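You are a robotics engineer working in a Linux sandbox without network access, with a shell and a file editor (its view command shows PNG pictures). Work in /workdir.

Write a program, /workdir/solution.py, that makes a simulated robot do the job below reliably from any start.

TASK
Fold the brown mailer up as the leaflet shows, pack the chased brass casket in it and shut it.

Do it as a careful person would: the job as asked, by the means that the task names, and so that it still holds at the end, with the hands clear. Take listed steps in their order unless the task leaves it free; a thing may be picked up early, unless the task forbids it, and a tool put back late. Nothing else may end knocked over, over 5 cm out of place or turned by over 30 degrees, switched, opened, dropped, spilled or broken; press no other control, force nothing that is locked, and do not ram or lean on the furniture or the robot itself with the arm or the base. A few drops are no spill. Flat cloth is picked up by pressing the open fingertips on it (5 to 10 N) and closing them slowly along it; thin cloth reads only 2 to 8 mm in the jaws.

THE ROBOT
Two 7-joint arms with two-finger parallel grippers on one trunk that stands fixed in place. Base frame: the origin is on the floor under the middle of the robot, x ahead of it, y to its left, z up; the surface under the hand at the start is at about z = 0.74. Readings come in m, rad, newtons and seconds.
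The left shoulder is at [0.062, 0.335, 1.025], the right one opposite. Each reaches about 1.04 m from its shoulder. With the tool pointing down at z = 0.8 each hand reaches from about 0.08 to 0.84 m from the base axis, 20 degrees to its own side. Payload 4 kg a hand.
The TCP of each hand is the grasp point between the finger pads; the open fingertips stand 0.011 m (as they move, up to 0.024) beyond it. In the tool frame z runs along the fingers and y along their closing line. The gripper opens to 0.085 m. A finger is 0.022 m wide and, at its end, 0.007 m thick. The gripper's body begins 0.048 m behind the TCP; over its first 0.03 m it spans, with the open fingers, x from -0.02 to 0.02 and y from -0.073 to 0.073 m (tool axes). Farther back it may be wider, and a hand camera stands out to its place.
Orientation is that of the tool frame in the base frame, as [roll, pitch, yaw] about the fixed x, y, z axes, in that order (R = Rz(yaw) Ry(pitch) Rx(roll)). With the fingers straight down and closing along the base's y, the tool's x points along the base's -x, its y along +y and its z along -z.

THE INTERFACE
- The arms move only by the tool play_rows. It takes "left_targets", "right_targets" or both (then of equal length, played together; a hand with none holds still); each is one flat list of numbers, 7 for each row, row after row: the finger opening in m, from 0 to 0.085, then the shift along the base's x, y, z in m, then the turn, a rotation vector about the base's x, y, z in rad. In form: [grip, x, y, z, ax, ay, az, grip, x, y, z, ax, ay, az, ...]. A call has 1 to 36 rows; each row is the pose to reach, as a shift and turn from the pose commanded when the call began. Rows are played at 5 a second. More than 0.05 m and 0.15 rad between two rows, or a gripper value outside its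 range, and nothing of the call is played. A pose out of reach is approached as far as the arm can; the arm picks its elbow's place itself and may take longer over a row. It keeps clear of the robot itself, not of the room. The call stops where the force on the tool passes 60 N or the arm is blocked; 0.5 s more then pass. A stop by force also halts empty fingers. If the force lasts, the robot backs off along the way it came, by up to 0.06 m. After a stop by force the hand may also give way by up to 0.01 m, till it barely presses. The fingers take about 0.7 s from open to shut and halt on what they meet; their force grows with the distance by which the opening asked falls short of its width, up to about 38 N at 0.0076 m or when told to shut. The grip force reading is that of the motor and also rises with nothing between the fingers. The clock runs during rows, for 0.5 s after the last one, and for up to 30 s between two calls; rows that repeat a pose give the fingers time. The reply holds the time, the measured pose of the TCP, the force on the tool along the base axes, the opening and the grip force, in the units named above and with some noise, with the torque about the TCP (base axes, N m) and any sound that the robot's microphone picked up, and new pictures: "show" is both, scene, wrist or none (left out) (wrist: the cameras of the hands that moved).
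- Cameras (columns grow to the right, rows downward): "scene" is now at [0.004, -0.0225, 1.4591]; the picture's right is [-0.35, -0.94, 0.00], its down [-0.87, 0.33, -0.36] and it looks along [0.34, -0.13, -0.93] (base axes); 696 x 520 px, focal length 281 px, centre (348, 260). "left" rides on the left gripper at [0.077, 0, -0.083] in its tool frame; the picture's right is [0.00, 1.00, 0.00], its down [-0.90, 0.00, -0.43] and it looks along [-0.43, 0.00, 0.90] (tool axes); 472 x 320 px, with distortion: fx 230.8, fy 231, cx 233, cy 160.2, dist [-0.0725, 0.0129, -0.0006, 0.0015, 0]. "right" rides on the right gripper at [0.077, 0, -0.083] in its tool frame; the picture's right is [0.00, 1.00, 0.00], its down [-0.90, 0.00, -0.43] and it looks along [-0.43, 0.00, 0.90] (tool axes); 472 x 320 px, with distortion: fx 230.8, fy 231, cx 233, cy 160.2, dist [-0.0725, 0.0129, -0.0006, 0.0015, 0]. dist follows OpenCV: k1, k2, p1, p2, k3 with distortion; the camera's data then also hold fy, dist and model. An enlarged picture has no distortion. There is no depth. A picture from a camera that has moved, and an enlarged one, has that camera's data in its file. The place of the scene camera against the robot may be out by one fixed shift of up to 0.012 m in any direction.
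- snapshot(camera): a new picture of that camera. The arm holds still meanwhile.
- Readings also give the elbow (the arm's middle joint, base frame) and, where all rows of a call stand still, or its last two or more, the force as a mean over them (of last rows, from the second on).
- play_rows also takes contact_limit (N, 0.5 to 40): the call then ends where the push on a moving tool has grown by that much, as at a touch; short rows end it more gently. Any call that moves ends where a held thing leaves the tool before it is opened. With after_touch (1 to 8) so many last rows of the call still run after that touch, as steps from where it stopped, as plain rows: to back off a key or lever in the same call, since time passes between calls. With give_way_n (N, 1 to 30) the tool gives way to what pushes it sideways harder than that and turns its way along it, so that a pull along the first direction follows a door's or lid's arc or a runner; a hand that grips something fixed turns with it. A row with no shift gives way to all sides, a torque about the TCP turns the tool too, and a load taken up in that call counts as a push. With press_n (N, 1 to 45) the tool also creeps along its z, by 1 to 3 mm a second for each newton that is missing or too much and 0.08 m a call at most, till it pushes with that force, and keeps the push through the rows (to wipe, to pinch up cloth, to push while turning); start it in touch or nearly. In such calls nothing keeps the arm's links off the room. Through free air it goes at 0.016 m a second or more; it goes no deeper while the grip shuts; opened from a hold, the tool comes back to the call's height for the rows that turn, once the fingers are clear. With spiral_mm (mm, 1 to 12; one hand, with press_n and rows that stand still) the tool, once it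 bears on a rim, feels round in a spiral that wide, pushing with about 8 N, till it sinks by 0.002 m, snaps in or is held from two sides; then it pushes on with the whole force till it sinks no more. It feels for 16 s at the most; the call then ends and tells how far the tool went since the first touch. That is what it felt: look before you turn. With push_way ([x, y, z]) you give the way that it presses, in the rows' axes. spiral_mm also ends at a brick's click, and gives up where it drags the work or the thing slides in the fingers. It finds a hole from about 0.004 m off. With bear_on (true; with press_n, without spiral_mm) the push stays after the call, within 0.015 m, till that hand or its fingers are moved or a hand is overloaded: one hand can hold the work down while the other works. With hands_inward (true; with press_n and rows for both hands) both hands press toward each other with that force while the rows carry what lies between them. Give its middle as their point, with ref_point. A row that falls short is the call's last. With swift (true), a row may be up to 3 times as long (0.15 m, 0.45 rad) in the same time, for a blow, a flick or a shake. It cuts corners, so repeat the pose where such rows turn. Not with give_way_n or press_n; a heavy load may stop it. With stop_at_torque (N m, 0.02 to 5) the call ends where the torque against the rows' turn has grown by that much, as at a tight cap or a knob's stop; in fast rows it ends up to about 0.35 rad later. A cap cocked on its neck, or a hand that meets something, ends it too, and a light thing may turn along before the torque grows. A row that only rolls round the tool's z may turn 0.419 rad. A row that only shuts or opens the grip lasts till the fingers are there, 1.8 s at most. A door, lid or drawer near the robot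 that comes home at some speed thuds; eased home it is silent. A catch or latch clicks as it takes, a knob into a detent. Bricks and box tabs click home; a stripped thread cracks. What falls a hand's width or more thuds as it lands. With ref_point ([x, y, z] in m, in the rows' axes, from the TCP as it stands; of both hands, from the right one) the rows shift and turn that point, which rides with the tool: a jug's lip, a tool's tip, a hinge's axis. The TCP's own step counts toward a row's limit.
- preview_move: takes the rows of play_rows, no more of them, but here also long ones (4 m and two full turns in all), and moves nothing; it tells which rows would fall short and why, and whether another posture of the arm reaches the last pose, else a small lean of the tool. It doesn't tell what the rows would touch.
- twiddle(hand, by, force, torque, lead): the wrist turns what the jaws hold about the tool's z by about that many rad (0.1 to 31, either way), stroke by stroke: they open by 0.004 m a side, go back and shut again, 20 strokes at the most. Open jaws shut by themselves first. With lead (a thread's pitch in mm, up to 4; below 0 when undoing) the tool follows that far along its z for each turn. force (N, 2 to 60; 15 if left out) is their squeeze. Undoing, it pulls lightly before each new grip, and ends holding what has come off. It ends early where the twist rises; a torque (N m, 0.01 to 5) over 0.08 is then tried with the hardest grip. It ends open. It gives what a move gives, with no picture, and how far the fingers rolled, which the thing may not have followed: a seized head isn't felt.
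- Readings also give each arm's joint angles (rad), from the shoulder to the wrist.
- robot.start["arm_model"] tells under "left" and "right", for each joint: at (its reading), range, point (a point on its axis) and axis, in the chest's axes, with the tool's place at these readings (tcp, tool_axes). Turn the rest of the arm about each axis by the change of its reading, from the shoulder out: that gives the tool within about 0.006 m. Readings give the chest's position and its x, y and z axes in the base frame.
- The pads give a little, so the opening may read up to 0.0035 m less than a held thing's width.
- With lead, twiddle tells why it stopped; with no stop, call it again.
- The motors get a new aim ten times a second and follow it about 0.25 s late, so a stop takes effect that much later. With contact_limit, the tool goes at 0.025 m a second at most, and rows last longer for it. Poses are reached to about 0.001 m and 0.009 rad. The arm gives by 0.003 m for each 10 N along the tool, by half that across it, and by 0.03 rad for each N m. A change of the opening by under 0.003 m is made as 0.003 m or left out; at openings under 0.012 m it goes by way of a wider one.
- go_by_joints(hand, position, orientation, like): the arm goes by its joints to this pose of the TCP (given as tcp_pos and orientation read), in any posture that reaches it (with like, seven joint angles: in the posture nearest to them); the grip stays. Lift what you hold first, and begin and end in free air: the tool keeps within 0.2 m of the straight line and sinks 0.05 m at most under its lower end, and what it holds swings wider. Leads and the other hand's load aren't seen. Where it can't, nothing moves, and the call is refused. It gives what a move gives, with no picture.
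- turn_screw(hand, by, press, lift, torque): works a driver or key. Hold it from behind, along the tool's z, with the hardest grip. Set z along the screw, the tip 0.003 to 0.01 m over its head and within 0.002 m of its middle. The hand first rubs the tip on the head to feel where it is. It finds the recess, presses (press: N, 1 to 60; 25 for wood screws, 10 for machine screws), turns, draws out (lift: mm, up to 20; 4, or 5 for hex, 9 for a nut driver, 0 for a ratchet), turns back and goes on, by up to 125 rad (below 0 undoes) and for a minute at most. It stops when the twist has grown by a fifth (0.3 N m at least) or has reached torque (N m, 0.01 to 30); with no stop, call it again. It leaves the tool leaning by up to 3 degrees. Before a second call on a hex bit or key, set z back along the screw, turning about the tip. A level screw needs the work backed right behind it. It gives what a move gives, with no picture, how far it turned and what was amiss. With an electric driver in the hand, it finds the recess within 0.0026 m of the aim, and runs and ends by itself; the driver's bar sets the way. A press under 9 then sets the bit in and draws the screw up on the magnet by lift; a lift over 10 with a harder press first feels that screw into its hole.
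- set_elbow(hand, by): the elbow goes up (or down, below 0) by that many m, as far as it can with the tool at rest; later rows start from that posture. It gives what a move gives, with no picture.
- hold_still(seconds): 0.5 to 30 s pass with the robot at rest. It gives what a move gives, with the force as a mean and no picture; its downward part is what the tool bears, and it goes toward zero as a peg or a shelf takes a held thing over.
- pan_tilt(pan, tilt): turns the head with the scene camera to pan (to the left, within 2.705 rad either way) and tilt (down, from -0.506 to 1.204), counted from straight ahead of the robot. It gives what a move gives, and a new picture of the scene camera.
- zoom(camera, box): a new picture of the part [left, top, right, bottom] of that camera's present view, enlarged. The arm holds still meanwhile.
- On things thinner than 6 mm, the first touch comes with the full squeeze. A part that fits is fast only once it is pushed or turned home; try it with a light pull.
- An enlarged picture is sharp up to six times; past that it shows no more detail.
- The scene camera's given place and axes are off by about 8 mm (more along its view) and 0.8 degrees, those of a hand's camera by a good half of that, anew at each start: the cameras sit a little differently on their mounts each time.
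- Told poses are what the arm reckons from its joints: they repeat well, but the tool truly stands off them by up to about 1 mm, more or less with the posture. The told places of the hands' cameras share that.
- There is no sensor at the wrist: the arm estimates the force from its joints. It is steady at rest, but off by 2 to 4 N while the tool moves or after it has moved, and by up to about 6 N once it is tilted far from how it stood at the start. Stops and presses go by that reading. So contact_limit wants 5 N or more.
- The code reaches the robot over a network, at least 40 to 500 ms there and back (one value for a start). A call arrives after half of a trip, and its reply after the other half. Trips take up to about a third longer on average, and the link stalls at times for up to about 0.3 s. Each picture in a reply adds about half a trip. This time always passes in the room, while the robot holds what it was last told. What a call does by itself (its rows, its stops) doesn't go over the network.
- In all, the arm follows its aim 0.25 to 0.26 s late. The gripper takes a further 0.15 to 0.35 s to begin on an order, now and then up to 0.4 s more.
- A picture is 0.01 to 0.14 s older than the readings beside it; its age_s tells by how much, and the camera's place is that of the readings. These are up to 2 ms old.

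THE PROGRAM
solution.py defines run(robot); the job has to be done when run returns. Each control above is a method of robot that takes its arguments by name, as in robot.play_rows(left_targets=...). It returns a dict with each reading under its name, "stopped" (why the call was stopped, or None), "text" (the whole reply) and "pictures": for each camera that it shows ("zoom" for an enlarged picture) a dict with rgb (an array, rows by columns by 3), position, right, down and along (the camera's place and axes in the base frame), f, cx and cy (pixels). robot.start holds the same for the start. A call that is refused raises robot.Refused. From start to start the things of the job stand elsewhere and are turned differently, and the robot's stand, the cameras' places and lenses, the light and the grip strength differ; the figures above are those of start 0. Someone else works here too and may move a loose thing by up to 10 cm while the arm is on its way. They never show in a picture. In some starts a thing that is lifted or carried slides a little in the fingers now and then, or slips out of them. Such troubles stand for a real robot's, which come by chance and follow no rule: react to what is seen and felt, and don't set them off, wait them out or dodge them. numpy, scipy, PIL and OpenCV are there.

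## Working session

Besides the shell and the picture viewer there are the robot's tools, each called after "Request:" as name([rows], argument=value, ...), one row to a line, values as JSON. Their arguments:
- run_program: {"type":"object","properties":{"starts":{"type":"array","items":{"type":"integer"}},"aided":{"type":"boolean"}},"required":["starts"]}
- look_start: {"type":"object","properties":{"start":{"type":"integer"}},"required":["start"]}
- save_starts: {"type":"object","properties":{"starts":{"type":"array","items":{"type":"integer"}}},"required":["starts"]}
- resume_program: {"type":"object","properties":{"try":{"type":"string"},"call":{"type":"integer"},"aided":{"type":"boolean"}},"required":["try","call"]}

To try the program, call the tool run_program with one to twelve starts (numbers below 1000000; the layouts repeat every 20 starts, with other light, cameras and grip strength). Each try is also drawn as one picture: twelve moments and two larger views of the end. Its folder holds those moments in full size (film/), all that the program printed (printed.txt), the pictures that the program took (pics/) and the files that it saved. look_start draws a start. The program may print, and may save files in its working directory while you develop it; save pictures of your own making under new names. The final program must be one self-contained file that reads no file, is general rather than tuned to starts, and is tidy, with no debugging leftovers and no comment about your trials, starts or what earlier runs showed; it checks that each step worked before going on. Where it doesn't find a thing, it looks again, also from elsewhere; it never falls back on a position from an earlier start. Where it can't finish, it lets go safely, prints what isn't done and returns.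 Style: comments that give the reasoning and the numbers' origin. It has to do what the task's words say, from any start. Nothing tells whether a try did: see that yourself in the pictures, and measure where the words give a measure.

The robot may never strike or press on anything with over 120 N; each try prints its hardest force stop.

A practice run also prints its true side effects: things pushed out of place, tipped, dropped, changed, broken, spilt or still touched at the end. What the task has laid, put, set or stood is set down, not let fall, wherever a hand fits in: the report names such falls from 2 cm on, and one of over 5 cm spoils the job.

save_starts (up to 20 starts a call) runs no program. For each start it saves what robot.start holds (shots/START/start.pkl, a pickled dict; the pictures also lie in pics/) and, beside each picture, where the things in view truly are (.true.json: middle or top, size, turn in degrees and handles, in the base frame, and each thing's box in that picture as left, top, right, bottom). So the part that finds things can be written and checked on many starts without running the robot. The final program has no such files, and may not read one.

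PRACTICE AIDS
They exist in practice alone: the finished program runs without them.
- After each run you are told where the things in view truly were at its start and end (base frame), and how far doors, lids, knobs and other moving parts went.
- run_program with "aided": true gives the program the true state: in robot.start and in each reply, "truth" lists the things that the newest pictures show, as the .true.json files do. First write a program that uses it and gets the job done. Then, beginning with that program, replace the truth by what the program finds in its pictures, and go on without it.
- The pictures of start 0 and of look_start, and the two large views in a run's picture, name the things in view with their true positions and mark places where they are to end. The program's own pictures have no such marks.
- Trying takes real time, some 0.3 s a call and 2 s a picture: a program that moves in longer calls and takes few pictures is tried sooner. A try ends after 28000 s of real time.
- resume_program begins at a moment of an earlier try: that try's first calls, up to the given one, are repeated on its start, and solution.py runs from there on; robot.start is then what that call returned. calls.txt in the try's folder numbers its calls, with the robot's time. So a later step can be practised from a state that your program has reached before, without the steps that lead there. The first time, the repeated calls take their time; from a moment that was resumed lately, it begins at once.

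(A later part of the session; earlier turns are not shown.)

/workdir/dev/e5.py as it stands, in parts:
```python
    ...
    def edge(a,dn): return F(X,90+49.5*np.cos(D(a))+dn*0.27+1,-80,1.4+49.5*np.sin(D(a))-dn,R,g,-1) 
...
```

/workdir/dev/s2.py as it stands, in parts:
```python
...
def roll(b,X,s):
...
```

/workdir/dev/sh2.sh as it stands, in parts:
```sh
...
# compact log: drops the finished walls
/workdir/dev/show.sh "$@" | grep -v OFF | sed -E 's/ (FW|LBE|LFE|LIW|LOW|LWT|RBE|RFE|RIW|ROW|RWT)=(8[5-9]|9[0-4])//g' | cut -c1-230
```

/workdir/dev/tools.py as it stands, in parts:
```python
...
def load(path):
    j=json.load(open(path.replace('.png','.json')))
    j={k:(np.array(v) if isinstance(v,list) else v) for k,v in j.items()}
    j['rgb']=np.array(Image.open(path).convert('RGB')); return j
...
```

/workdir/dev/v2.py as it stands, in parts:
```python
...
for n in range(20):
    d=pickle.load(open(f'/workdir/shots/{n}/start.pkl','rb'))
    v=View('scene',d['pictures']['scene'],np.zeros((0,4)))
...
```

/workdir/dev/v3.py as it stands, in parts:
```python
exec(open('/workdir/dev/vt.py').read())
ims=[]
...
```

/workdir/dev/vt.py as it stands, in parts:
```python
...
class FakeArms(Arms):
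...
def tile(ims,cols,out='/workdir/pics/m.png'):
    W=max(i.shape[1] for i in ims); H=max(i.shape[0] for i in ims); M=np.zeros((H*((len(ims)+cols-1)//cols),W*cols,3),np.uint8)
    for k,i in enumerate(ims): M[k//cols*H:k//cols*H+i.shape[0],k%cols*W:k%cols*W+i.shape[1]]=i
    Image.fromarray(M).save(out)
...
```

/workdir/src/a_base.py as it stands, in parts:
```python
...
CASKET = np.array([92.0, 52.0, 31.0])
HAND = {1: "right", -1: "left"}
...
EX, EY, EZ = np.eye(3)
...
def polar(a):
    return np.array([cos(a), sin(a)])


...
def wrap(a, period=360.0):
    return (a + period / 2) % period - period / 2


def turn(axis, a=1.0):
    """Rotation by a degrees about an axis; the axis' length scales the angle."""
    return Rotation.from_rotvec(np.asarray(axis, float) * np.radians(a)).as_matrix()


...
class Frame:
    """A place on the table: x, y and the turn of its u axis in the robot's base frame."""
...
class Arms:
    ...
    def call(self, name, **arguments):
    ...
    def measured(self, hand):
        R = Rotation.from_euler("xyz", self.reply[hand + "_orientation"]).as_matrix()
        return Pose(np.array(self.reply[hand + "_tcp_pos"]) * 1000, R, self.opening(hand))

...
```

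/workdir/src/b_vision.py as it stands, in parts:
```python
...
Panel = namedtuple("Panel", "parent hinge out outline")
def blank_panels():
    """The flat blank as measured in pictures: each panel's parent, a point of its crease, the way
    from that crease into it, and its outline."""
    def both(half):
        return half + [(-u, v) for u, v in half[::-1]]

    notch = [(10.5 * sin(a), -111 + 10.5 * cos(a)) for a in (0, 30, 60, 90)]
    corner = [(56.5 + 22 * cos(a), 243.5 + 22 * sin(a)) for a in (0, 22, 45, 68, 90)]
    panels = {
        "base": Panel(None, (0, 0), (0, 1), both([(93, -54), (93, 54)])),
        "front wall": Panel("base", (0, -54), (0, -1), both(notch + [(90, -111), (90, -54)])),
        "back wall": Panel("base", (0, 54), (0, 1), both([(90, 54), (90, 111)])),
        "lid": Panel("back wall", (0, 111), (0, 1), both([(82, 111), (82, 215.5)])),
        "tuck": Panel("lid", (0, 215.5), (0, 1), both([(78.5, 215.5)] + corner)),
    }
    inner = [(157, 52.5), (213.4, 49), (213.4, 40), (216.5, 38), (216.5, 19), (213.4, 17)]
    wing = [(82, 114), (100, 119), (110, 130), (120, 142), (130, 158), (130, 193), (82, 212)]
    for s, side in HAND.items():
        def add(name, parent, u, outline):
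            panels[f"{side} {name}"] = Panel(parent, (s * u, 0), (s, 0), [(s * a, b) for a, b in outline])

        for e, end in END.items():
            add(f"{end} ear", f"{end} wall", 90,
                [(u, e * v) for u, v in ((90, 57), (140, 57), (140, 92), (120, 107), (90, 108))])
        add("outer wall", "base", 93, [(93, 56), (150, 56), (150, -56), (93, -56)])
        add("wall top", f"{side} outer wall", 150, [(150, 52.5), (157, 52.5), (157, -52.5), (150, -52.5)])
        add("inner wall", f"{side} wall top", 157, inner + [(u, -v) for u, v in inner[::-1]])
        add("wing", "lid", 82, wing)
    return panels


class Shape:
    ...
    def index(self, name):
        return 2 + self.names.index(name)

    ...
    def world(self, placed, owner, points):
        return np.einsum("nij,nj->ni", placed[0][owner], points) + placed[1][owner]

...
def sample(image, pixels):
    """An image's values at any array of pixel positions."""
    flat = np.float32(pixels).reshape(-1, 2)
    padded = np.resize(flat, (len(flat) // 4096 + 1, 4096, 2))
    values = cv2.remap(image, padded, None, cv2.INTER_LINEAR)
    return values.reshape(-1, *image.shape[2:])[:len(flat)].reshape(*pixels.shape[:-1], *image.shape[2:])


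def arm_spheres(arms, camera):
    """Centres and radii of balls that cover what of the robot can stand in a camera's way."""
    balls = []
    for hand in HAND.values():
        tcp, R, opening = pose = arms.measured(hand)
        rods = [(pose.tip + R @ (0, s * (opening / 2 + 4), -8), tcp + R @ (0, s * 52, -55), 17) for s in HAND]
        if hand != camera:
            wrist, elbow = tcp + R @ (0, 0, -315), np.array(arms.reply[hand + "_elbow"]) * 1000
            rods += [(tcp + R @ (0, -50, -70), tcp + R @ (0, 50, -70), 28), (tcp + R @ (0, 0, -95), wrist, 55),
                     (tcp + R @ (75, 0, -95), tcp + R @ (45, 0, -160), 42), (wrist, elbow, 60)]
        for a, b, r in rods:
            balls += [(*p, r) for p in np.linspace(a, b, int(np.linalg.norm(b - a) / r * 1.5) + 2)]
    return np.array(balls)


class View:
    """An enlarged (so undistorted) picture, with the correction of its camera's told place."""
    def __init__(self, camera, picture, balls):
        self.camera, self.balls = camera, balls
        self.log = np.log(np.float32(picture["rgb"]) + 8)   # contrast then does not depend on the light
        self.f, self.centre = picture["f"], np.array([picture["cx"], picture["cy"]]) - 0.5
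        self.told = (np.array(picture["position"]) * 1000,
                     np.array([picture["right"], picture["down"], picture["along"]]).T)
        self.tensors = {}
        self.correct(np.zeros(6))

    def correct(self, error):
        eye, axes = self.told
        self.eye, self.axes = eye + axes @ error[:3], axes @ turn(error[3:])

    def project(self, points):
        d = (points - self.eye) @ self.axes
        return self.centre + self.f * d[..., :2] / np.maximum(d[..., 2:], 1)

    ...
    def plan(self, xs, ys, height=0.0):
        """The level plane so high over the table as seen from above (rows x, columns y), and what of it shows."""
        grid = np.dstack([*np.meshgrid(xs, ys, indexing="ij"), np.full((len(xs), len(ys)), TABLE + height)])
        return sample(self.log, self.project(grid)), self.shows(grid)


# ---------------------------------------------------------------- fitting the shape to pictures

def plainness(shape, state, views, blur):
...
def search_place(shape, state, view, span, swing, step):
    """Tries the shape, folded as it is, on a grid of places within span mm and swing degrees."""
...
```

View /workdir/pics/m.png

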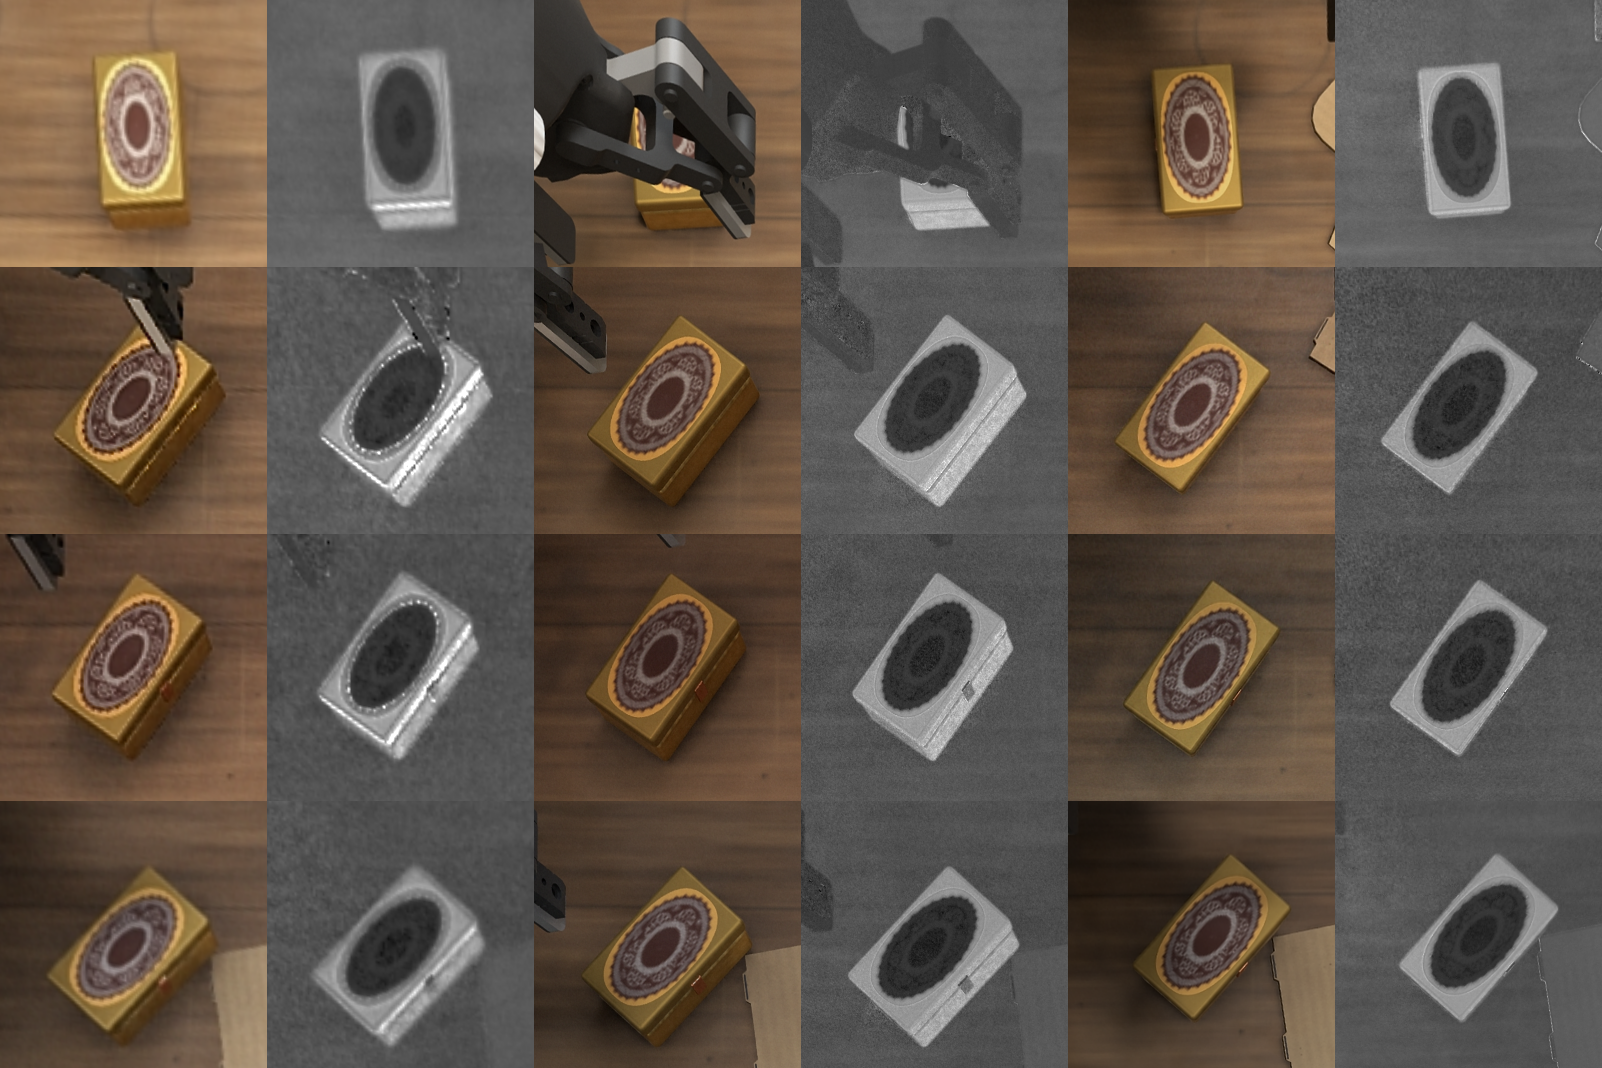

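```bash
cd /workdir && for n in 029 030 031 032 033 034 037; do echo == $n; grep -E " (in w0|arc|under|raised|pinched|root|let go) ?" runs/${n}_start0/log.txt | sed -E 's/ (FW|BW|L|LBE|LFE|RBE|RFE|LLW|RLW)=-?[0-9]+//g' | cut -c1-170 | head -12; done; echo; grep -v OFF runs/040_start0/log.txt | sed -E 's/ (FW|LBE|LFE|LIW|LOW|LWT|RBE|RFE|RIW|ROW|RWT)=(8[5-9]|9[0-4])//g' | cut -c1-150 | head -60
```

```text
== 029
10 let go r err [ 0.7 -0.7 -1.1] o 0.02 F [ 0.1 -1.4 -0.8] | | box [2. 2.] 0.2 0 
14 let go r err [ 0.2 -0.6  0. ] o 0.02 F [ 0.2 -0.4  0.2] | | box [3. 1.] -0.1 0 
18 in w0=0.1 r err [4.5 0.2 1.2] o 0.0508 F [ 7.3 -1.2  2.1] | | box [3. 1.] -0.1 0 
19 arc r err [ 2.7  0.3 -0.4] o 0.0508 F [ 4.6 -1.4 -0.7] | RIW=10 ROW=5 RWT=10 | box [3. 1.] -0.1 0 
20 arc r err [0.5 0.6 0.8] o 0.0501 F [-1.2 -0.9  0. ] | RIW=-1 ROW=1 | box [3. 1.] -0.1 0 
== 030
6 in w0=0.3 r err [2.6 1.2 1.2] o 0.0504 F [3.4 0.  4.1] | | box [ 0. -0.] -0.0 0 
7 arc r err [ 2.5  0.5 -0.3] o 0.0504 F [ 3.9  0.3 -0.6] | RIW=7 ROW=6 RWT=7 | box [ 0. -0.] -0.0 0 
8 arc r err [ 0.7 -0.1 -0.7] o 0.0501 F [ 1.3  0.5 -0.9] | RIW=-2 RWT=7 | box [ 0. -0.] -0.0 0 
11 under r err [5.  0.6 0.1] o 0.0508 F [ 7.2 -0.4 -0.2] | RWT=8 | box [ 0. -0.] -0.0 0 
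12 raised r err [0.3 0.  0.2] o 0.0501 F [ 2.8 -0.9  0.4] | RIW=14 ROW=15 RWT=42 | box [0. 0.] 0.1 0 
13 pinched r err [-2.3  0.2 -0.6] o 0.0029 F [-4.7  0.4 -0.4] | RIW=16 ROW=15 RWT=42 | box [0. 0.] 0.1 0 
14 root r err [-1.4 -0.1 -3.6] o 0.0029 F [-2.5  0.  -9.6] | RIW=10 ROW=54 RWT=26 | box [ 1. -0.] -0.3 0 
15 root r err [ 3.4  0.1 -1. ] o 0.0029 F [ 5.6 -1.1 -9.6] | LOW=2 RIW=1 ROW=91 RWT=14 | box [2. 0.] -0.2 2 
18 let go r err [ 1.  -0.3  0.3] o 0.03 F [ 0.2 -0.7 -1.4] | RIW=4 ROW=50 RWT=20 | box [3. 1.] -0.0 0 
== 031
18 let go r err [-0.2  0.1 -1. ] o 0.0304 F [ 0.4 -0.8 -0.6] | RIW=67 ROW=53 RWT=36 | box [-0. -0.] 0.0 0 
== 032
85 let go r err [-0.   0.   0.1] o 0.02 F [ 1.4  0.3 -1.1] | | box [1. 0.] 0.0 0 
89 let go r err [0.1 0.1 0.5] o 0.02 F [ 0.1 -1.5 -0.4] | | box [ 9. -1.] 0.1 0 
93 in w0=0.1 r err [9.  0.9 1.2] o 0.0524 F [14.   2.   3.2] | | box [ 9. -1.] 0.2 0 
94 arc r err [5.3 0.1 0.8] o 0.0516 F [ 7.6 -0.9  2.1] | RIW=15 RWT=14 | box [ 7. -1.] 0.0 0 
95 arc r err [ 1.  -0.3  1. ] o 0.0504 F [ 0.2  0.  -1.5] | RIW=11 | box [ 7. -1.] 0.0 0 
98 under r err [8.7 0.9 0.8] o 0.0524 F [15.  -0.9  2.7] | RIW=13 | box [ 7. -1.] -0.0 0 
99 raised r err [ 1.2 -0.1  0.8] o 0.0508 F [ 3.7 -0.2 -0.7] | RIW=40 ROW=17 RWT=19 | box [ 5. -0.] -0.1 0 
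100 pinched r err [ 1.3 -0.1  0.7] o 0.0029 F [ 1.6 -0.2 -1.2] | RIW=37 ROW=18 RWT=19 | box [ 5. -0.] -0.1 0 
101 root r err [-0.5 -0.3 -2.3] o 0.0029 F [-2.8  0.5 -8.8] | RIW=22 ROW=59 RWT=9 | box [ 5. -0.] -0.2 0 
102 root r err [ 4.1  0.4 -0. ] o 0.0029 F [ 7.8  1.5 -8.4] | LOW=2 RIW=7 ROW=94 RWT=6 | box [6. 0.] -0.0 2 
105 let go r err [ 0.2 -0.1  0.6] o 0.03 F [ 0.6 -0.9 -0.2] | RIW=18 ROW=48 RWT=7 | box [6. 0.] -0.1 0 
== 033
85 let go r err [-0.5 -0.1  0. ] o 0.02 F [ 0.2 -0.5 -0.6] | | box [3. 2.] -0.0 0 stops so far: 1
89 let go r err [-0.9 -0.5  0.1] o 0.02 F [-0.6 -0.9 -1.6] | | box [3. 2.] -0.2 0 stops so far: 1
93 in w0=0.6 r err [4.8 0.7 1.2] o 0.0512 F [9.6 0.3 2.8] | | box [4. 2.] -0.1 0 stops so far: 1
94 arc r err [3.3 0.5 0.7] o 0.0508 F [6.3 0.5 0.3] | RIW=13 ROW=1 RWT=13 | box [4. 2.] -0.1 0 stops so far: 1
95 arc r err [0.  0.3 0.2] o 0.0501 F [ 0.9  0.2 -2.2] | RIW=-2 RWT=10 | box [4. 2.] -0.1 0 stops so far: 1
98 under r err [6.7 0.2 0.8] o 0.0512 F [10.5 -0.4  1.9] | RWT=11 | box [4. 2.] -0.1 0 stops so far: 1
99 raised r err [-0.1  0.2  0.1] o 0.0501 F [1.8 0.2 0.3] | RIW=13 ROW=17 RWT=44 | box [4. 2.] -0.3 0 stops so far: 1
100 pinched r err [-1.3 -0.2  0.1] o 0.0032 F [-3.3  0.1  0.2] | RIW=13 ROW=18 RWT=43 | box [4. 2.] -0.3 0 stops so far: 1
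101 root r err [-1.1  0.2 -3.6] o 0.0032 F [-4.2  1.7 -9.8] | RIW=6 ROW=58 RWT=25 | box [6. 2.] -0.3 0 stops so far: 1
102 root r err [6.1 0.6 0.5] o 0.0032 F [11.   1.6 -7.7] | LOW=3 RIW=-3 ROW=91 RWT=18 | box [6. 2.] -0.2 3 stops so far: 1
105 let go r err [-0.3 -0.4  0. ] o 0.03 F [ 1.2 -0.9 -1.1] | RIW=1 ROW=49 RWT=21 | box [6. 3.] -0.1 0 stops so far: 1
== 034
23 let go r err [-0.5  0.1 -0.4] o 0.03 F [ 0.2 -0.3 -0.7] | RIW=69 ROW=52 RWT=31 | box [1. 0.] -0.0 0 ssf: 1
== 037
10 in w0=0.2 l err [-1.6  1.5  1.2] o 0.0504 F [-2.8  0.2  3.7] | RIW=87 ROW=90 RWT=93 | box [0. 0.] -0.0 0 
11 arc l err [-2.2 -0.3 -1.1] o 0.0504 F [-3.   1.1 -1.1] | LIW=6 LOW=6 LWT=7 RIW=87 ROW=90 RWT=93 | box [-0.  0.] -0.1 0 
12 arc l err [-0.8  0.2 -0.5] o 0.0501 F [ 0.6 -0.4  0.1] | LIW=-1 LWT=7 RIW=87 ROW=90 RWT=93 | box [0. 0.] -0.0 0 
15 under l err [-4.5 -0.1 -1.2] o 0.0508 F [-5.2 -0.8  0.1] | LWT=7 RIW=87 ROW=90 RWT=93 | box [0. 0.] 0.0 0 
16 raised l err [-0.9 -0.3 -0. ] o 0.0504 F [-3.2  0.2 -1.2] | LIW=14 LOW=15 LWT=40 RIW=87 ROW=90 RWT=93 | box [-0.  0.] 0.1 0 
17 pinched l err [2.7 0.3 0.3] o 0.0029 F [ 4.3  0.2 -0.7] | LIW=18 LOW=16 LWT=40 RIW=87 ROW=90 RWT=93 | box [-0.  0.] 0.1 0 
18 root l err [ 1.3  0.3 -3.9] o 0.0029 F [ 4.4  2.5 -8.7] | LIW=12 LOW=53 LWT=24 RIW=87 ROW=90 RWT=93 | box [-0.  1.] 0.1 0 
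19 root l err [-3.9  0.6 -3.3] o 0.0029 F [ -4.7   1.1 -12.4] | LIW=3 LOW=90 LWT=14 RIW=87 ROW=90 RWT=93 | box [-1.  1.] 0.1 1 
22 let go l err [-0.3 -0.4  0.2] o 0.03 F [ 1.  -0.2  0.3] | LIW=6 LWT=19 RIW=87 ROW=90 RWT=93 | box [-1.  1.] 0.6 0 
43 let go l err [-0.3 -0.4  0.3] o 0.03 F [ 0.6 -0.9  0.5] | LIW=3 LOW=26 LWT=25 RIW=87 ROW=90 RWT=93 | box [0. 0.] 0.0 0 

2 begin BW=89 LLW=-1 L=-16 [0.448, -0.134, 0.741] -85.0 0
4 at wing l err [-0.6 -0.6 -0.4] o 0.03 F [ 0.5 -0.3 -1.4] | BW=89 LLW=-1 L=-16 | box [0. 0.] 0.0 0 
JL[ 0.19  0.82 -0.31  1.36 -0.35  1.05  1.19] eL[0.36 0.28 1.31] JR[-0.23  0.84 -0.73  1.97  0.7   0.53  2.32] eR[ 0.36 -0.41  1.31]
5 pinch l err [-0.2  0.  -0.5] o 0.0029 F [ 0.9 -0.2 -1.3] | BW=89 L=-16 | box [0. 0.] 0.0 0 
6 twist l err [-0.5 -0.1 -0.4] o 0.0029 F [ 0.1 -0.4 -0.3] | BW=89 LLW=59 L=-17 | box [0. 0.] 0.0 0 
7 twist l err [ 0.1 -0.9 -0.4] o 0.0032 F [ 2.9 -1.4 -0.3] | BW=90 LLW=121 L=-18 | box [0. 0.] 0.2 0 
JL[ 1.11  0.94  0.62  1.03 -0.27  1.39 -1.23] eL[0.22 0.03 1.27] JR[-0.23  0.84 -0.73  1.97  0.7   0.53  2.32] eR[ 0.36 -0.41  1.31]
9 let go l err [-1.2 -0.1 -0.2] o 0.0248 F [-0.8  0.5  0.4] | BW=89 LLW=70 L=-16 | box [-0.  0.] 0.3 0 
10 beside l err [-0.5 -0.5 -0.3] o 0.0 F [-0.9  0.1  0. ] | BW=89 LLW=70 L=-16 | box [-0.  0.] 0.3 0 
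CALL 10
11 push [100. 109.] l err [-1.1  0.5 -0.7] o 0.0 F [-2.3 -1.  -1.4] | BW=89 LLW=101 L=-16 | box [-0.  0.] 0.3 0 
12 push [125. 120.] l err [-0.8  0.1 -0.4] o 0.0 F [-2.8 -2.5 -1.1] | BW=89 LLW=131 L=-23 | box [-0.  0.] 0.3 0 
13 push [150. 134.] l err [-0.8 -0.2 -0.2] o 0.0 F [-1.7 -3.5  1.5] | BW=88 LLW=170 L=-30 | box [-0.  0.] 0.3 0 
14 push [172. 145.] l err [-1.5  0.5  0.5] o 0.0 F [-1.5 -2.3  3.3] | BW=86 LLW=172 L=-48 | box [-0.  0.] 0.3 0 
15 held l err [-1.1 -0.1  0.5] o 0.0 F [-0.8 -1.3  2.6] | BW=86 LLW=172 L=-48 | box [-0.  0.] 0.3 0 
JL[ 0.45  0.75 -0.33  1.47  0.18  0.67  2.28] eL[0.32 0.21 1.33] JR[-0.23  0.84 -0.73  1.97  0.7   0.53  2.32] eR[ 0.36 -0.41  1.31]
16 free l err [-0.6 -0.3 -0.4] o 0.0 F [ 1.8 -0.2 -1.4] | BW=89 LLW=102 L=-26 | box [-0.  0.] 0.4 0 
17 wing BW=89 LLW=102 L=-26 [0.448, -0.134, 0.741] -85.0 0
CALL 17
hold l p[ 0.4344 -0.1034  0.766 ] F[-8.4  9.7 35.2] o0.0
CALL 23
24 at wing r err [-1.7 -0.2  0.7] o 0.03 F [-0.3 -0.6  1.2] | BW=89 LLW=102 L=-26 | box [0. 0.] -0.0 0 
JL[ 0.61  0.88 -0.3   1.56  0.2   0.59  2.11] eL[0.33 0.15 1.3 ] JR[-0.3   1.05 -0.57  1.05  0.03  1.58  1.42] eR[ 0.4  -0.44  1.24]
25 pinch r err [-1.3 -0.6  0.1] o 0.0029 F [-3.3  0.   1.6] | BW=89 LLW=101 L=-26 | box [0. 0.] -0.0 0 
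26 twist r err [-0.4  0.  -0.8] o 0.0029 F [-0.8  2.  -2.7] | BW=90 LLW=101 L=-27 | box [0. 0.] -0.0 0 
27 twist r err [ 1.4 -0.8 -0.6] o 0.0029 F [ 4.6 -0.1 -1.4] | BW=91 LLW=101 L=-27 | box [0. 0.] -0.0 0 
JL[ 0.61  0.88 -0.3   1.55  0.2   0.59  2.11] eL[0.33 0.15 1.3 ] JR[ 0.52  0.65  0.17  1.51  0.11  1.14 -0.85] eR[ 0.28 -0.21  1.36]
29 let go r err [-0.5 -1.5  0.1] o 0.0248 F [0.1 0.3 0.1] | BW=91 LLW=101 L=-26 | box [0. 1.] -0.3 0 
30 beside r err [-0.4 -0.5 -0.1] o 0.0 F [-0.2  0.4  0.1] | BW=91 LLW=101 L=-26 | box [1. 1.] -0.1 0 
CALL 30
31 push [100.  118.8] r err [-0.7 -0.8 -0.1] o 0.0 F [ 1.8 -0.2 -0.3] | BW=91 LLW=101 L=-24 | box [1. 1.] -0.1 0 
32 push [125.  129.8] r err [ 0.1 -0.7 -0.2] o 0.0 F [ 2.2 -1.9 -0.5] | BW=90 LLW=101 L=-30 | box [1. 1.] -0.1 0 
33 push [150.  143.8] r err [-1.1 -1.3  0.2] o 0.0 F [ 1.5 -1.5  1.9] | BW=88 LLW=101 L=-40 | box [1. 1.] -0.1 0 
34 push [172.  154.8] r err [-0.3 -0.5  1.1] o 0.0 F [ 3.1 -3.7  3.3] | BW=87 LLW=101 L=-58 | box [1. 1.] -0.1 0 
35 held r err [-1.1 -0.5  0.8] o 0.0 F [ 1.9 -2.1  3.1] | BW=87 LLW=101 L=-59 | box [1. 1.] -0.0 0 
JL[ 0.61  0.88 -0.3   1.55  0.2   0.59  2.11] eL[0.33 0.15 1.3 ] JR[-0.44  0.84 -0.96  1.73  0.62  0.74  2.55] eR[ 0.34 -0.47  1.31]
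36 free r err [-0.4 -0.8  0.4] o 0.0 F [-0.1 -0.3 -1.1] | BW=89 LLW=101 L=-33 | box [1. 1.] -0.0 0 
37 wing BW=89 LLW=101 L=-33 RLW=102 [0.448, -0.136, 0.741] -85.0 0
CALL 37
39 over r err [-1.3 -1.   0.3] o 0.0497 F [ 1.3 -1.  -1. ] | BW=89 LLW=101 L=-33 | box [0. 0.] 0.0 0 
JL[ 0.61  0.88 -0.3   1.55  0.2   0.59  2.11] eL[0.33 0.15 1.3 ] JR[ 0.36  0.53  0.04  1.26 -0.02  1.35 -1.8 ] eR[ 0.26 -0.26  1.39]
40 pinch r err [-1.  -1.2  0.1] o 0.0029 F [-0.7 -1.9  1.6] | BW=89 LLW=101 L=-32 RLW=102 TF=8 | box [0. 0.] 0.0 0 
JL[ 0.61  0.88 -0.3   1.55  0.2   0.59  2.11] eL[0.33 0.15 1.29] JR[ 0.27  1.05 -0.02  0.61 -0.06  1.91 -1.77] eR[ 0.41 -0.24  1.24]
41 twist [125.  50.] r err [-0.7 -1.7  0.9] o 0.0029 F [0.7 1.  2.6] | BW=89 LLW=101 L=-33 RLW=102 TF=48 | box [0. 0.] 0.0 0 
JL[ 0.61  0.88 -0.31  1.55  0.2   0.59  2.11] eL[0.33 0.15 1.29] JR[ 0.4   0.45  0.04  1.72  0.08  0.73 -1.9 ] eR[ 0.23 -0.26  1.4 ]
42 twist [135. 100.] r err [-0.8 -1.3  2. ] o 0.0032 F [ 2.4 -2.3  2.8] | BW=89 LLW=101 L=-42 RLW=102 TF=98 | box [0. 0.] -0.0 0 
JL[ 0.61  0.88 -0.31  1.55  0.2   0.59  2.11] eL[0.33 0.15 1.29] JR[ 1.24  0.72  0.97  2.46  0.16 -0.68 -2.34] eR[ 0.16 -0.07  1.34]
44 let go r err [-0.8 -1.6  0.2] o 0.03 F [ 1.5 -1.2 -1.4] | BW=91 LLW=101 L=-32 RLW=102 TF=56 | box [0. 0.] -0.0 0 
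47 tuck BW=91 LLW=101 L=-32 RLW=102 [0.449, -0.136, 0.741] -85.0 0
CALL 47
```

```bash
cd /workdir && python3 - <<'E'
import re
p='src/b_vision.py'; s=open(p).read()
s=s.replace('''"front wall": Panel("base", (0, -54), (0, -1), both(notch + [(90, -111), (90, -54)])),
        "back wall": Panel("base", (0, 54), (0, 1), both([(90, 54), (90, 111)])),''','''"front wall": Panel("base", (0, -54), (0, -1), both(notch + [(90.5, -111), (90.5, -54)])),
        "back wall": Panel("base", (0, 54), (0, 1), both([(90.5, 54), (90.5, 111)])),''')
s=s.replace('wing = [(82, 114), (100, 119), (110, 130), (120, 142), (130, 158), (130, 193), (82, 212)]','wing = [(82, 113), (90, 114.5), (100, 119.5), (110, 130), (120, 142), (130, 158), (130, 193), (82, 209.5)]')
s=s.replace('((90, 57), (140, 57), (140, 92), (120, 107), (90, 108))','((90, 57), (137, 57), (140.5, 61), (140.5, 93), (116, 107.5), (90, 108))')
s=s.replace('''        self.told = (np.array(picture["position"]) * 1000,
                     np.array([picture["right"], picture["down"], picture["along"]]).T)
''','''        self.told = camera_place(picture)
''')
s=s.replace('''def arm_spheres(''','''def camera_place(picture):
    return np.array(picture["position"]) * 1000, np.array([picture[k] for k in ("right", "down", "along")]).T


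def arm_spheres(''')
s=s.replace('''# ---------------------------------------------------------------- fitting the shape to pictures
''','''class Eyes:
    """The three cameras, each with the correction of its told place."""

    def __init__(self, arms):
        self.arms = arms
        self.wide = dict(arms.robot.start["pictures"])
        self.errors = {camera: np.zeros(6) for camera in ("scene", *HAND.values())}

    def turn_head(self, pan, tilt):
        self.wide["scene"] = self.arms.call("pan_tilt", pan=pan, tilt=tilt)["pictures"]["scene"]

    def view(self, camera, points):
        """An enlarged view of these points; None if they lie outside that camera's picture."""
        wide = self.wide[camera]
        eye, axes = camera_place(wide)
        if camera != "scene":
            tcp, R, _ = self.arms.measured(camera)
            eye, axes = tcp + R @ (77, 0, -83), R @ turn(EY, -25.5) @ turn(EZ, 90)
        d = (points - eye) @ axes
        pixels = (wide["cx"], wide["cy"]) + wide["f"] * d[:, :2] / np.maximum(d[:, 2:], 1)
        box = np.clip([pixels.min(0), pixels.max(0)], 0, wide["rgb"].shape[1::-1])
        if min(box[1] - box[0]) < 30:
            return None
        picture = self.arms.call("zoom", camera=camera, box=[int(x) for x in box.flat])["pictures"]["zoom"]
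        view = View(camera, picture, arm_spheres(self.arms, camera))
        view.correct(self.errors[camera])
        return view


# ---------------------------------------------------------------- the table and what else is on it

def find_casket(view, around, span, floor=0.0):
    """The casket's frame, u along its length, or None. Its lid is a brass rim round a purple oval."""
    def best(x, y, span, cell, yaws):
        steps = np.arange(-span - 56, span + 57, cell)
        (red, green, blue), shown = np.moveaxis(view.plan(x + steps, y + steps, floor + CASKET[2])[0], 2, 0), None
        yellow = np.clip(1.5 * green - blue - 0.5 * red, -0.3, 0.8)
        near = np.arange(-54, 54.1, cell)
        grid, found = np.dstack(np.meshgrid(near, near, indexing="ij")), []
        for yaw in yaws:
            u, v = abs(grid @ polar(yaw)), abs(grid @ polar(yaw + 90))
            oval = np.hypot(u / 39, v / 19.5) < 1
            rim = (u < CASKET[0] / 2) & (v < CASKET[1] / 2) & ~oval
            match = cv2.matchTemplate(np.float32(yellow), np.float32(rim / rim.sum() - oval / oval.sum()), cv2.TM_CCORR)
            _, score, _, (column, row) = cv2.minMaxLoc(match)
            found.append((score, x + steps[row] + 54, y + steps[column] + 54, yaw))
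        return max(found)

    _, x, y, yaw = best(*around[:2], span, 3, range(0, 180, 10))
    score, *place = best(x, y, 6, 0.5, yaw + np.arange(-8, 8.1))
    return Frame(*place) if score > 0.33 else None          # the lid gives about 0.6, wood and card under 0.2


class Table:
    """The table's front edge and the room left by the leaflet, from a view of the whole top."""
    XS, YS = np.arange(100.0, 900, 2), np.arange(-560.0, 400, 2)

    def __init__(self, view):
        log, shown = view.plan(self.XS, self.YS)
        log = cv2.blur(log, (3, 3))
        light, warm = log.mean(2), log[..., 0] - log[..., 2]
        middle = shown & ((self.XS > 350) & (self.XS < 550))[:, None]
        dark = middle & (light < np.median(light[middle]))          # wood, as the card is lighter
        # The edge is the line across the robot's front where the wood's warm colour sets in.
        rise = np.roll(warm + light / 2, -3, 0) - np.roll(warm + light / 2, 3, 0)
        columns, lines = np.flatnonzero(abs(self.YS + 50) < 300), []
        for slope in np.arange(-0.1, 0.11, 0.01):
            rows = np.arange(22, 140)[:, None] + np.rint(slope * self.YS[columns] / 2).astype(int)
            score = np.clip(rise[rows, columns], -0.3, 0.6).mean(1) * (warm[rows + 10, columns].mean(1) > np.median(warm[dark]) - 0.3)
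            lines.append((score.max(), self.XS[22 + score.argmax()], slope))
        _, self.edge, self.slope = max(lines)
        # The leaflet is pale and without warmth. It leans back, so all behind its foot is taken.
        paper = shown & (light > np.median(light[dark]) + 0.4) & (warm < np.median(warm[dark]) - 0.38)
        paper = cv2.morphologyEx(np.uint8(paper & (self.XS > self.edge + 250)[:, None]), cv2.MORPH_OPEN, np.ones((3, 3)))
        self.room = 2 * cv2.distanceTransform(1 - np.maximum.accumulate(paper), cv2.DIST_L2, 5)

    def inside(self, points):
        """How far points lie behind the front edge."""
        return points[..., 0] - self.edge - self.slope * points[..., 1]

    def clearance(self, points):
        """The least distance of any of the points from the leaflet."""
        cells = np.clip((points[:, :2] - (self.XS[0], self.YS[0])) / 2, 0, np.array(self.room.shape) - 1)
        return self.room[tuple(cells.astype(int).T)].min()


# ---------------------------------------------------------------- fitting the shape to pictures
''')
s=s.replace('''(red, green, blue), shown = np.moveaxis(view.plan(x + steps, y + steps, floor + CASKET[2])[0], 2, 0), None''','''red, green, blue = np.moveaxis(view.plan(x + steps, y + steps, floor + CASKET[2])[0], 2, 0)''')
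open(p,'w').write(s)
E
cat > dev/v4.py <<'E'
exec(open('/workdir/dev/vt.py').read())
print((turn(EY,-25.5)@turn(EZ,90)).T)
ims=[]
for n in range(20):
    d=pickle.load(open(f'/workdir/shots/{n}/start.pkl','rb'))
    v=View('scene',d['pictures']['scene'],arm_spheres(FakeArms(d),'scene'))
    t=time.time(); T=Table(v); c=find_casket(v,(450,100),330); t=time.time()-t
    import json; J=json.load(open(f'/workdir/shots/{n}/pics/000_scene.true.json')); J=J if isinstance(J,list) else J.get('things',J); k=[x for x in J if 'casket' in x['name']][0]
    print(n,T.edge,round(T.slope,2),c and (c.place[:2]-np.array(k['centre'][:2])*1000,wrap(c.place[2]-k['yaw'],180)),round(t,1))
    im,_=v.plan(T.XS,T.YS); im=np.uint8(np.clip(np.exp(im)-8,0,255)).copy()
    im[T.room==0]//=np.uint8([1,2,2]); G=np.dstack(np.meshgrid(T.XS,T.YS,indexing='ij')); im[abs(T.inside(G))<1.2]=(0,255,0)
    im=cv2.resize(im[::-1,::-1],None,fx=.7,fy=.7,interpolation=cv2.INTER_AREA); cv2.putText(im,str(n),(12,30),0,.8,(255,0,0),2); ims.append(im)
tile(ims,5)
E
python3 dev/v4.py; df -h /workdir | tail -1
```

```text
[[ 0.    1.    0.  ]
 [-0.9   0.   -0.43]
 [-0.43  0.    0.9 ]]
0 242.0 0.02 (array([-1., -5.]), np.float64(-1.0)) 0.2
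1 226.0 0.02 (array([-22., -12.]), np.float64(0.0)) 0.2
2 232.0 0.02 (array([-5.5, -1.5]), np.float64(-1.0)) 0.1
3 242.0 0.02 (array([0. , 5.5]), np.float64(-1.0)) 0.1
4 242.0 0.02 (array([-2., 25.]), np.float64(-1.0)) 0.1
5 240.0 -0.0 (array([-3. , 10.5]), np.float64(0.0)) 0.1
6 236.0 0.01 (array([ -9. , -10.5]), np.float64(-1.0)) 0.1
7 236.0 0.02 (array([-6. , -2.5]), np.float64(0.0)) 0.1
8 184.0 0.02 (array([-10.5,  -1.5]), np.float64(0.0)) 0.2
9 248.0 0.03 (array([  8., -11.]), np.float64(0.0)) 0.1
10 276.0 0.02 (array([-12., -16.]), np.float64(-2.0)) 0.1
11 236.0 0.01 (array([-7.5, -1.5]), np.float64(-1.0)) 0.1
12 304.0 -0.03 (array([20.5, 15.5]), np.float64(-1.0)) 0.1
13 226.0 0.01 (array([-21. ,   4.5]), np.float64(1.0)) 0.2
14 184.0 -0.0 (array([-11.5,   5.5]), np.float64(0.0)) 0.2
15 182.0 -0.0 (array([-14.,   2.]), np.float64(1.0)) 0.2
16 268.0 -0.0 (array([-15. ,  -5.5]), np.float64(-1.0)) 0.2
17 192.0 -0.01 (array([-8.5, -5.5]), np.float64(0.0)) 0.2
18 292.0 -0.01 (array([10. , -7.5]), np.float64(0.0)) 0.2
19 292.0 0.02 (array([ 0. , -2.5]), np.float64(-2.0)) 0.2
/dev/vda        252G  1.9G   80G   3% /<string>:265: RuntimeWarning: overflow encountered in multiply
```

View /workdir/pics/m.png

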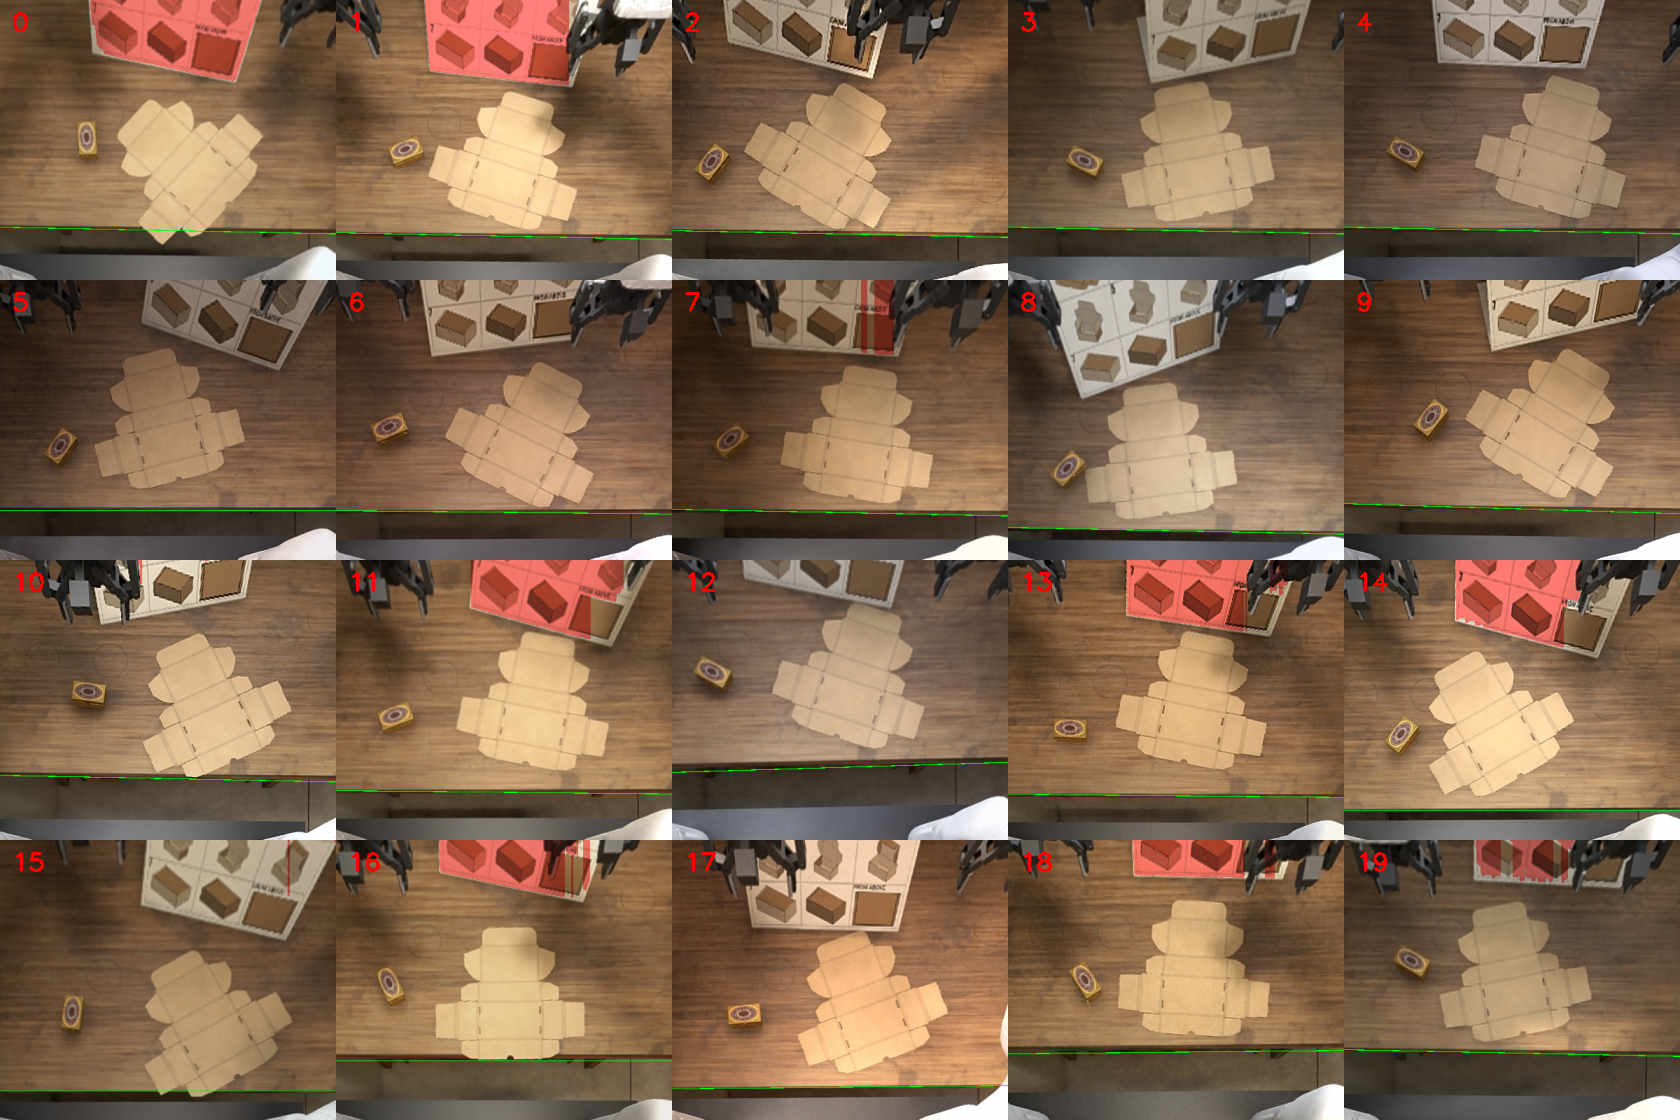

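```bash
cd /workdir && cat > dev/v5.py <<'E'
exec(open('/workdir/dev/vt.py').read())
import json
for n in range(20):
    d=pickle.load(open(f'/workdir/shots/{n}/start.pkl','rb'))
    v=View('scene',d['pictures']['scene'],arm_spheres(FakeArms(d),'scene'))
    J=json.load(open(f'/workdir/shots/{n}/pics/000_scene.true.json')); J=J if isinstance(J,list) else J.get('things',J); m=[x for x in J if x['name']=='brown mailer'][0]
    X=Frame(m['centre'][0]*1000,m['centre'][1]*1000,m['yaw'])
    card=np.median(sample(v.log,v.project(X.world([(u,w,0) for u in(-50,0,50) for w in range(-30,200,10)]))),0)
    log,shown=v.plan(Table.XS,Table.YS); log=cv2.blur(log,(3,3))
    far=shown&(Table.XS>720)[:,None]&(abs(Table.YS+100)<250)
    L=log[far]; paper=np.median(L[L[:,2]>np.percentile(L[:,2],90)],0)
    W=log[shown&((Table.XS>550)&(Table.XS<700))[:,None]&(abs(Table.YS+100)>300)]; wood=np.median(W,0); ww=W[:,0]-W[:,2]
    f=lambda c: np.array([c[2]-card[2],c[0]-c[2]-card[0]+card[2]])
    print(n,'card',card,'paper',f(paper),'wood',f(wood),'wood blue max',np.percentile(W[:,2],99)-card[2])
E
python3 dev/v5.py
```

```text
0 card [5.48 5.33 5.05] paper [ 0.4  -0.35] wood [-1.03  0.21] wood blue max -0.6070781
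1 card [5.57 5.44 5.16] paper [ 0.39 -0.39] wood [-0.86  0.21] wood blue max -0.5946126
2 card [5.37 5.17 4.89] paper [ 0.15 -0.24] wood [-0.76  0.09] wood blue max -0.34243107
3 card [5.3  5.15 4.89] paper [ 0.07 -0.21] wood [-1.    0.12] wood blue max -0.4900322
4 card [5.21 5.04 4.83] paper [ 0.31 -0.26] wood [-0.83  0.08] wood blue max -0.5445237
5 card [5.13 4.9  4.63] paper [ 0.14 -0.28] wood [-0.96  0.06] wood blue max 0.02221775
6 card [5.36 5.13 4.87] paper [ 0.11 -0.2 ] wood [-0.97  0.1 ] wood blue max -0.54490757
7 card [5.29 5.08 4.78] paper [ 0.07 -0.19] wood [-1.29  0.25] wood blue max -0.39897442
8 card [5.38 5.25 5.05] paper [ 0.22 -0.26] wood [-0.99  0.16] wood blue max 0.14396524
9 card [5.39 5.19 4.92] paper [ 0.23 -0.21] wood [-0.99  0.14] wood blue max -0.5888381
10 card [5.44 5.27 5.02] paper [ 0.29 -0.25] wood [-0.88  0.12] wood blue max -0.44305515
11 card [5.5  5.34 5.04] paper [ 0.36 -0.32] wood [-1.02  0.17] wood blue max -0.6488404
12 card [5.38 5.23 5.03] paper [ 0.04 -0.24] wood [-0.75  0.07] wood blue max -0.3001771
13 card [5.45 5.25 4.93] paper [ 0.42 -0.33] wood [-0.88  0.12] wood blue max -0.5793705
14 card [5.57 5.42 5.16] paper [ 0.3 -0.3] wood [-0.93  0.17] wood blue max -0.7118983
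15 card [5.26 5.07 4.76] paper [ 0.33 -0.27] wood [-0.86  0.14] wood blue max 0.18056154
16 card [5.47 5.33 5.03] paper [ 0.35 -0.31] wood [-0.9   0.23] wood blue max -0.6402564
17 card [5.56 5.3  4.96] paper [ 0.27 -0.29] wood [-0.99  0.12] wood blue max -0.41389227
18 card [5.48 5.28 4.95] paper [ 0.4  -0.33] wood [-0.96  0.15] wood blue max -0.6402874
19 card [5.25 5.1  4.83] paper [ 0.26 -0.31] wood [-0.76  0.07] wood blue max -0.43634892
```

```bash
cd /workdir && python3 - <<'E'
p='src/b_vision.py'; s=open(p).read()
a=s.index('    def __init__(self, view):\n        log, shown'); b=s.index('    def inside(self')
s=s[:a]+'''    def __init__(self, view, blank):
        log, shown = view.plan(self.XS, self.YS)
        card = sample(view.log, view.project(blank.world([(u, v, 0) for u in (-50, 0, 50) for v in range(0, 200, 10)])))
        red, _, blue = np.moveaxis(cv2.blur(log, (3, 3)) - np.median(card, 0), 2, 0)
        # Against the card, wood is about 0.1 warmer (log red over blue), paper 0.3 colder, floor colder still.
        warm = red - blue
        rise = np.roll(warm + red / 2, -3, 0) - np.roll(warm + red / 2, 3, 0)
        columns, lines = np.flatnonzero(abs(self.YS + 50) < 300), []
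        for slope in np.arange(-0.1, 0.11, 0.01):
            rows = np.arange(22, 140)[:, None] + np.rint(slope * self.YS[columns] / 2).astype(int)
            score = np.clip(rise[rows, columns], -0.3, 0.6).mean(1) * (warm[rows + 10, columns].mean(1) > -0.15)
            lines.append((score.max(), self.XS[22 + score.argmax()], slope))
        _, self.edge, self.slope = max(lines)
        paper = shown & (blue > -0.35) & (warm < -0.11) & (self.XS > self.edge + 250)[:, None]
        paper = cv2.morphologyEx(np.uint8(paper), cv2.MORPH_OPEN, np.ones((3, 3)))
        paper[-1] = 1
        # The leaflet leans back, so all that lies behind its foot is taken.
        self.room = 2 * cv2.distanceTransform(1 - np.maximum.accumulate(paper), cv2.DIST_L2, 5)

'''+s[b:]
open(p,'w').write(s)
p='dev/v4.py'; s=open(p).read()
s=s.replace("T=Table(v);","s0=np.zeros(len(S.names)+2); s0[:3]=(450,-50,-90); s0=search_place(S,s0,v,260,180,15); T=Table(v,Frame(*s0[:3]));")
open(p,'w').write(s)
E
python3 dev/v4.py | cut -c1-14 | tr '\n' ';'
```

```text
[[ 0.    1.   ; [-0.9   0.   ; [-0.43  0.   ;0 242.0 0.02 (;1 224.0 0.02 (;2 230.0 0.02 (;3 238.0 0.01 (;4 240.0 0.01 (;5 240.0 -0.0 (;6 234.0 -0.0 (;7 234.0 0.01 (;8 184.0 0.02 (;9 246.0 0.02 (;10 274.0 0.02 ;11 234.0 -0.0 ;12 304.0 -0.03;13 224.0 0.01 ;14 184.0 -0.0 ;15 180.0 -0.0 ;16 266.0 -0.0 ;17 192.0 -0.0 ;18 290.0 -0.01;19 290.0 0.01 ;
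```

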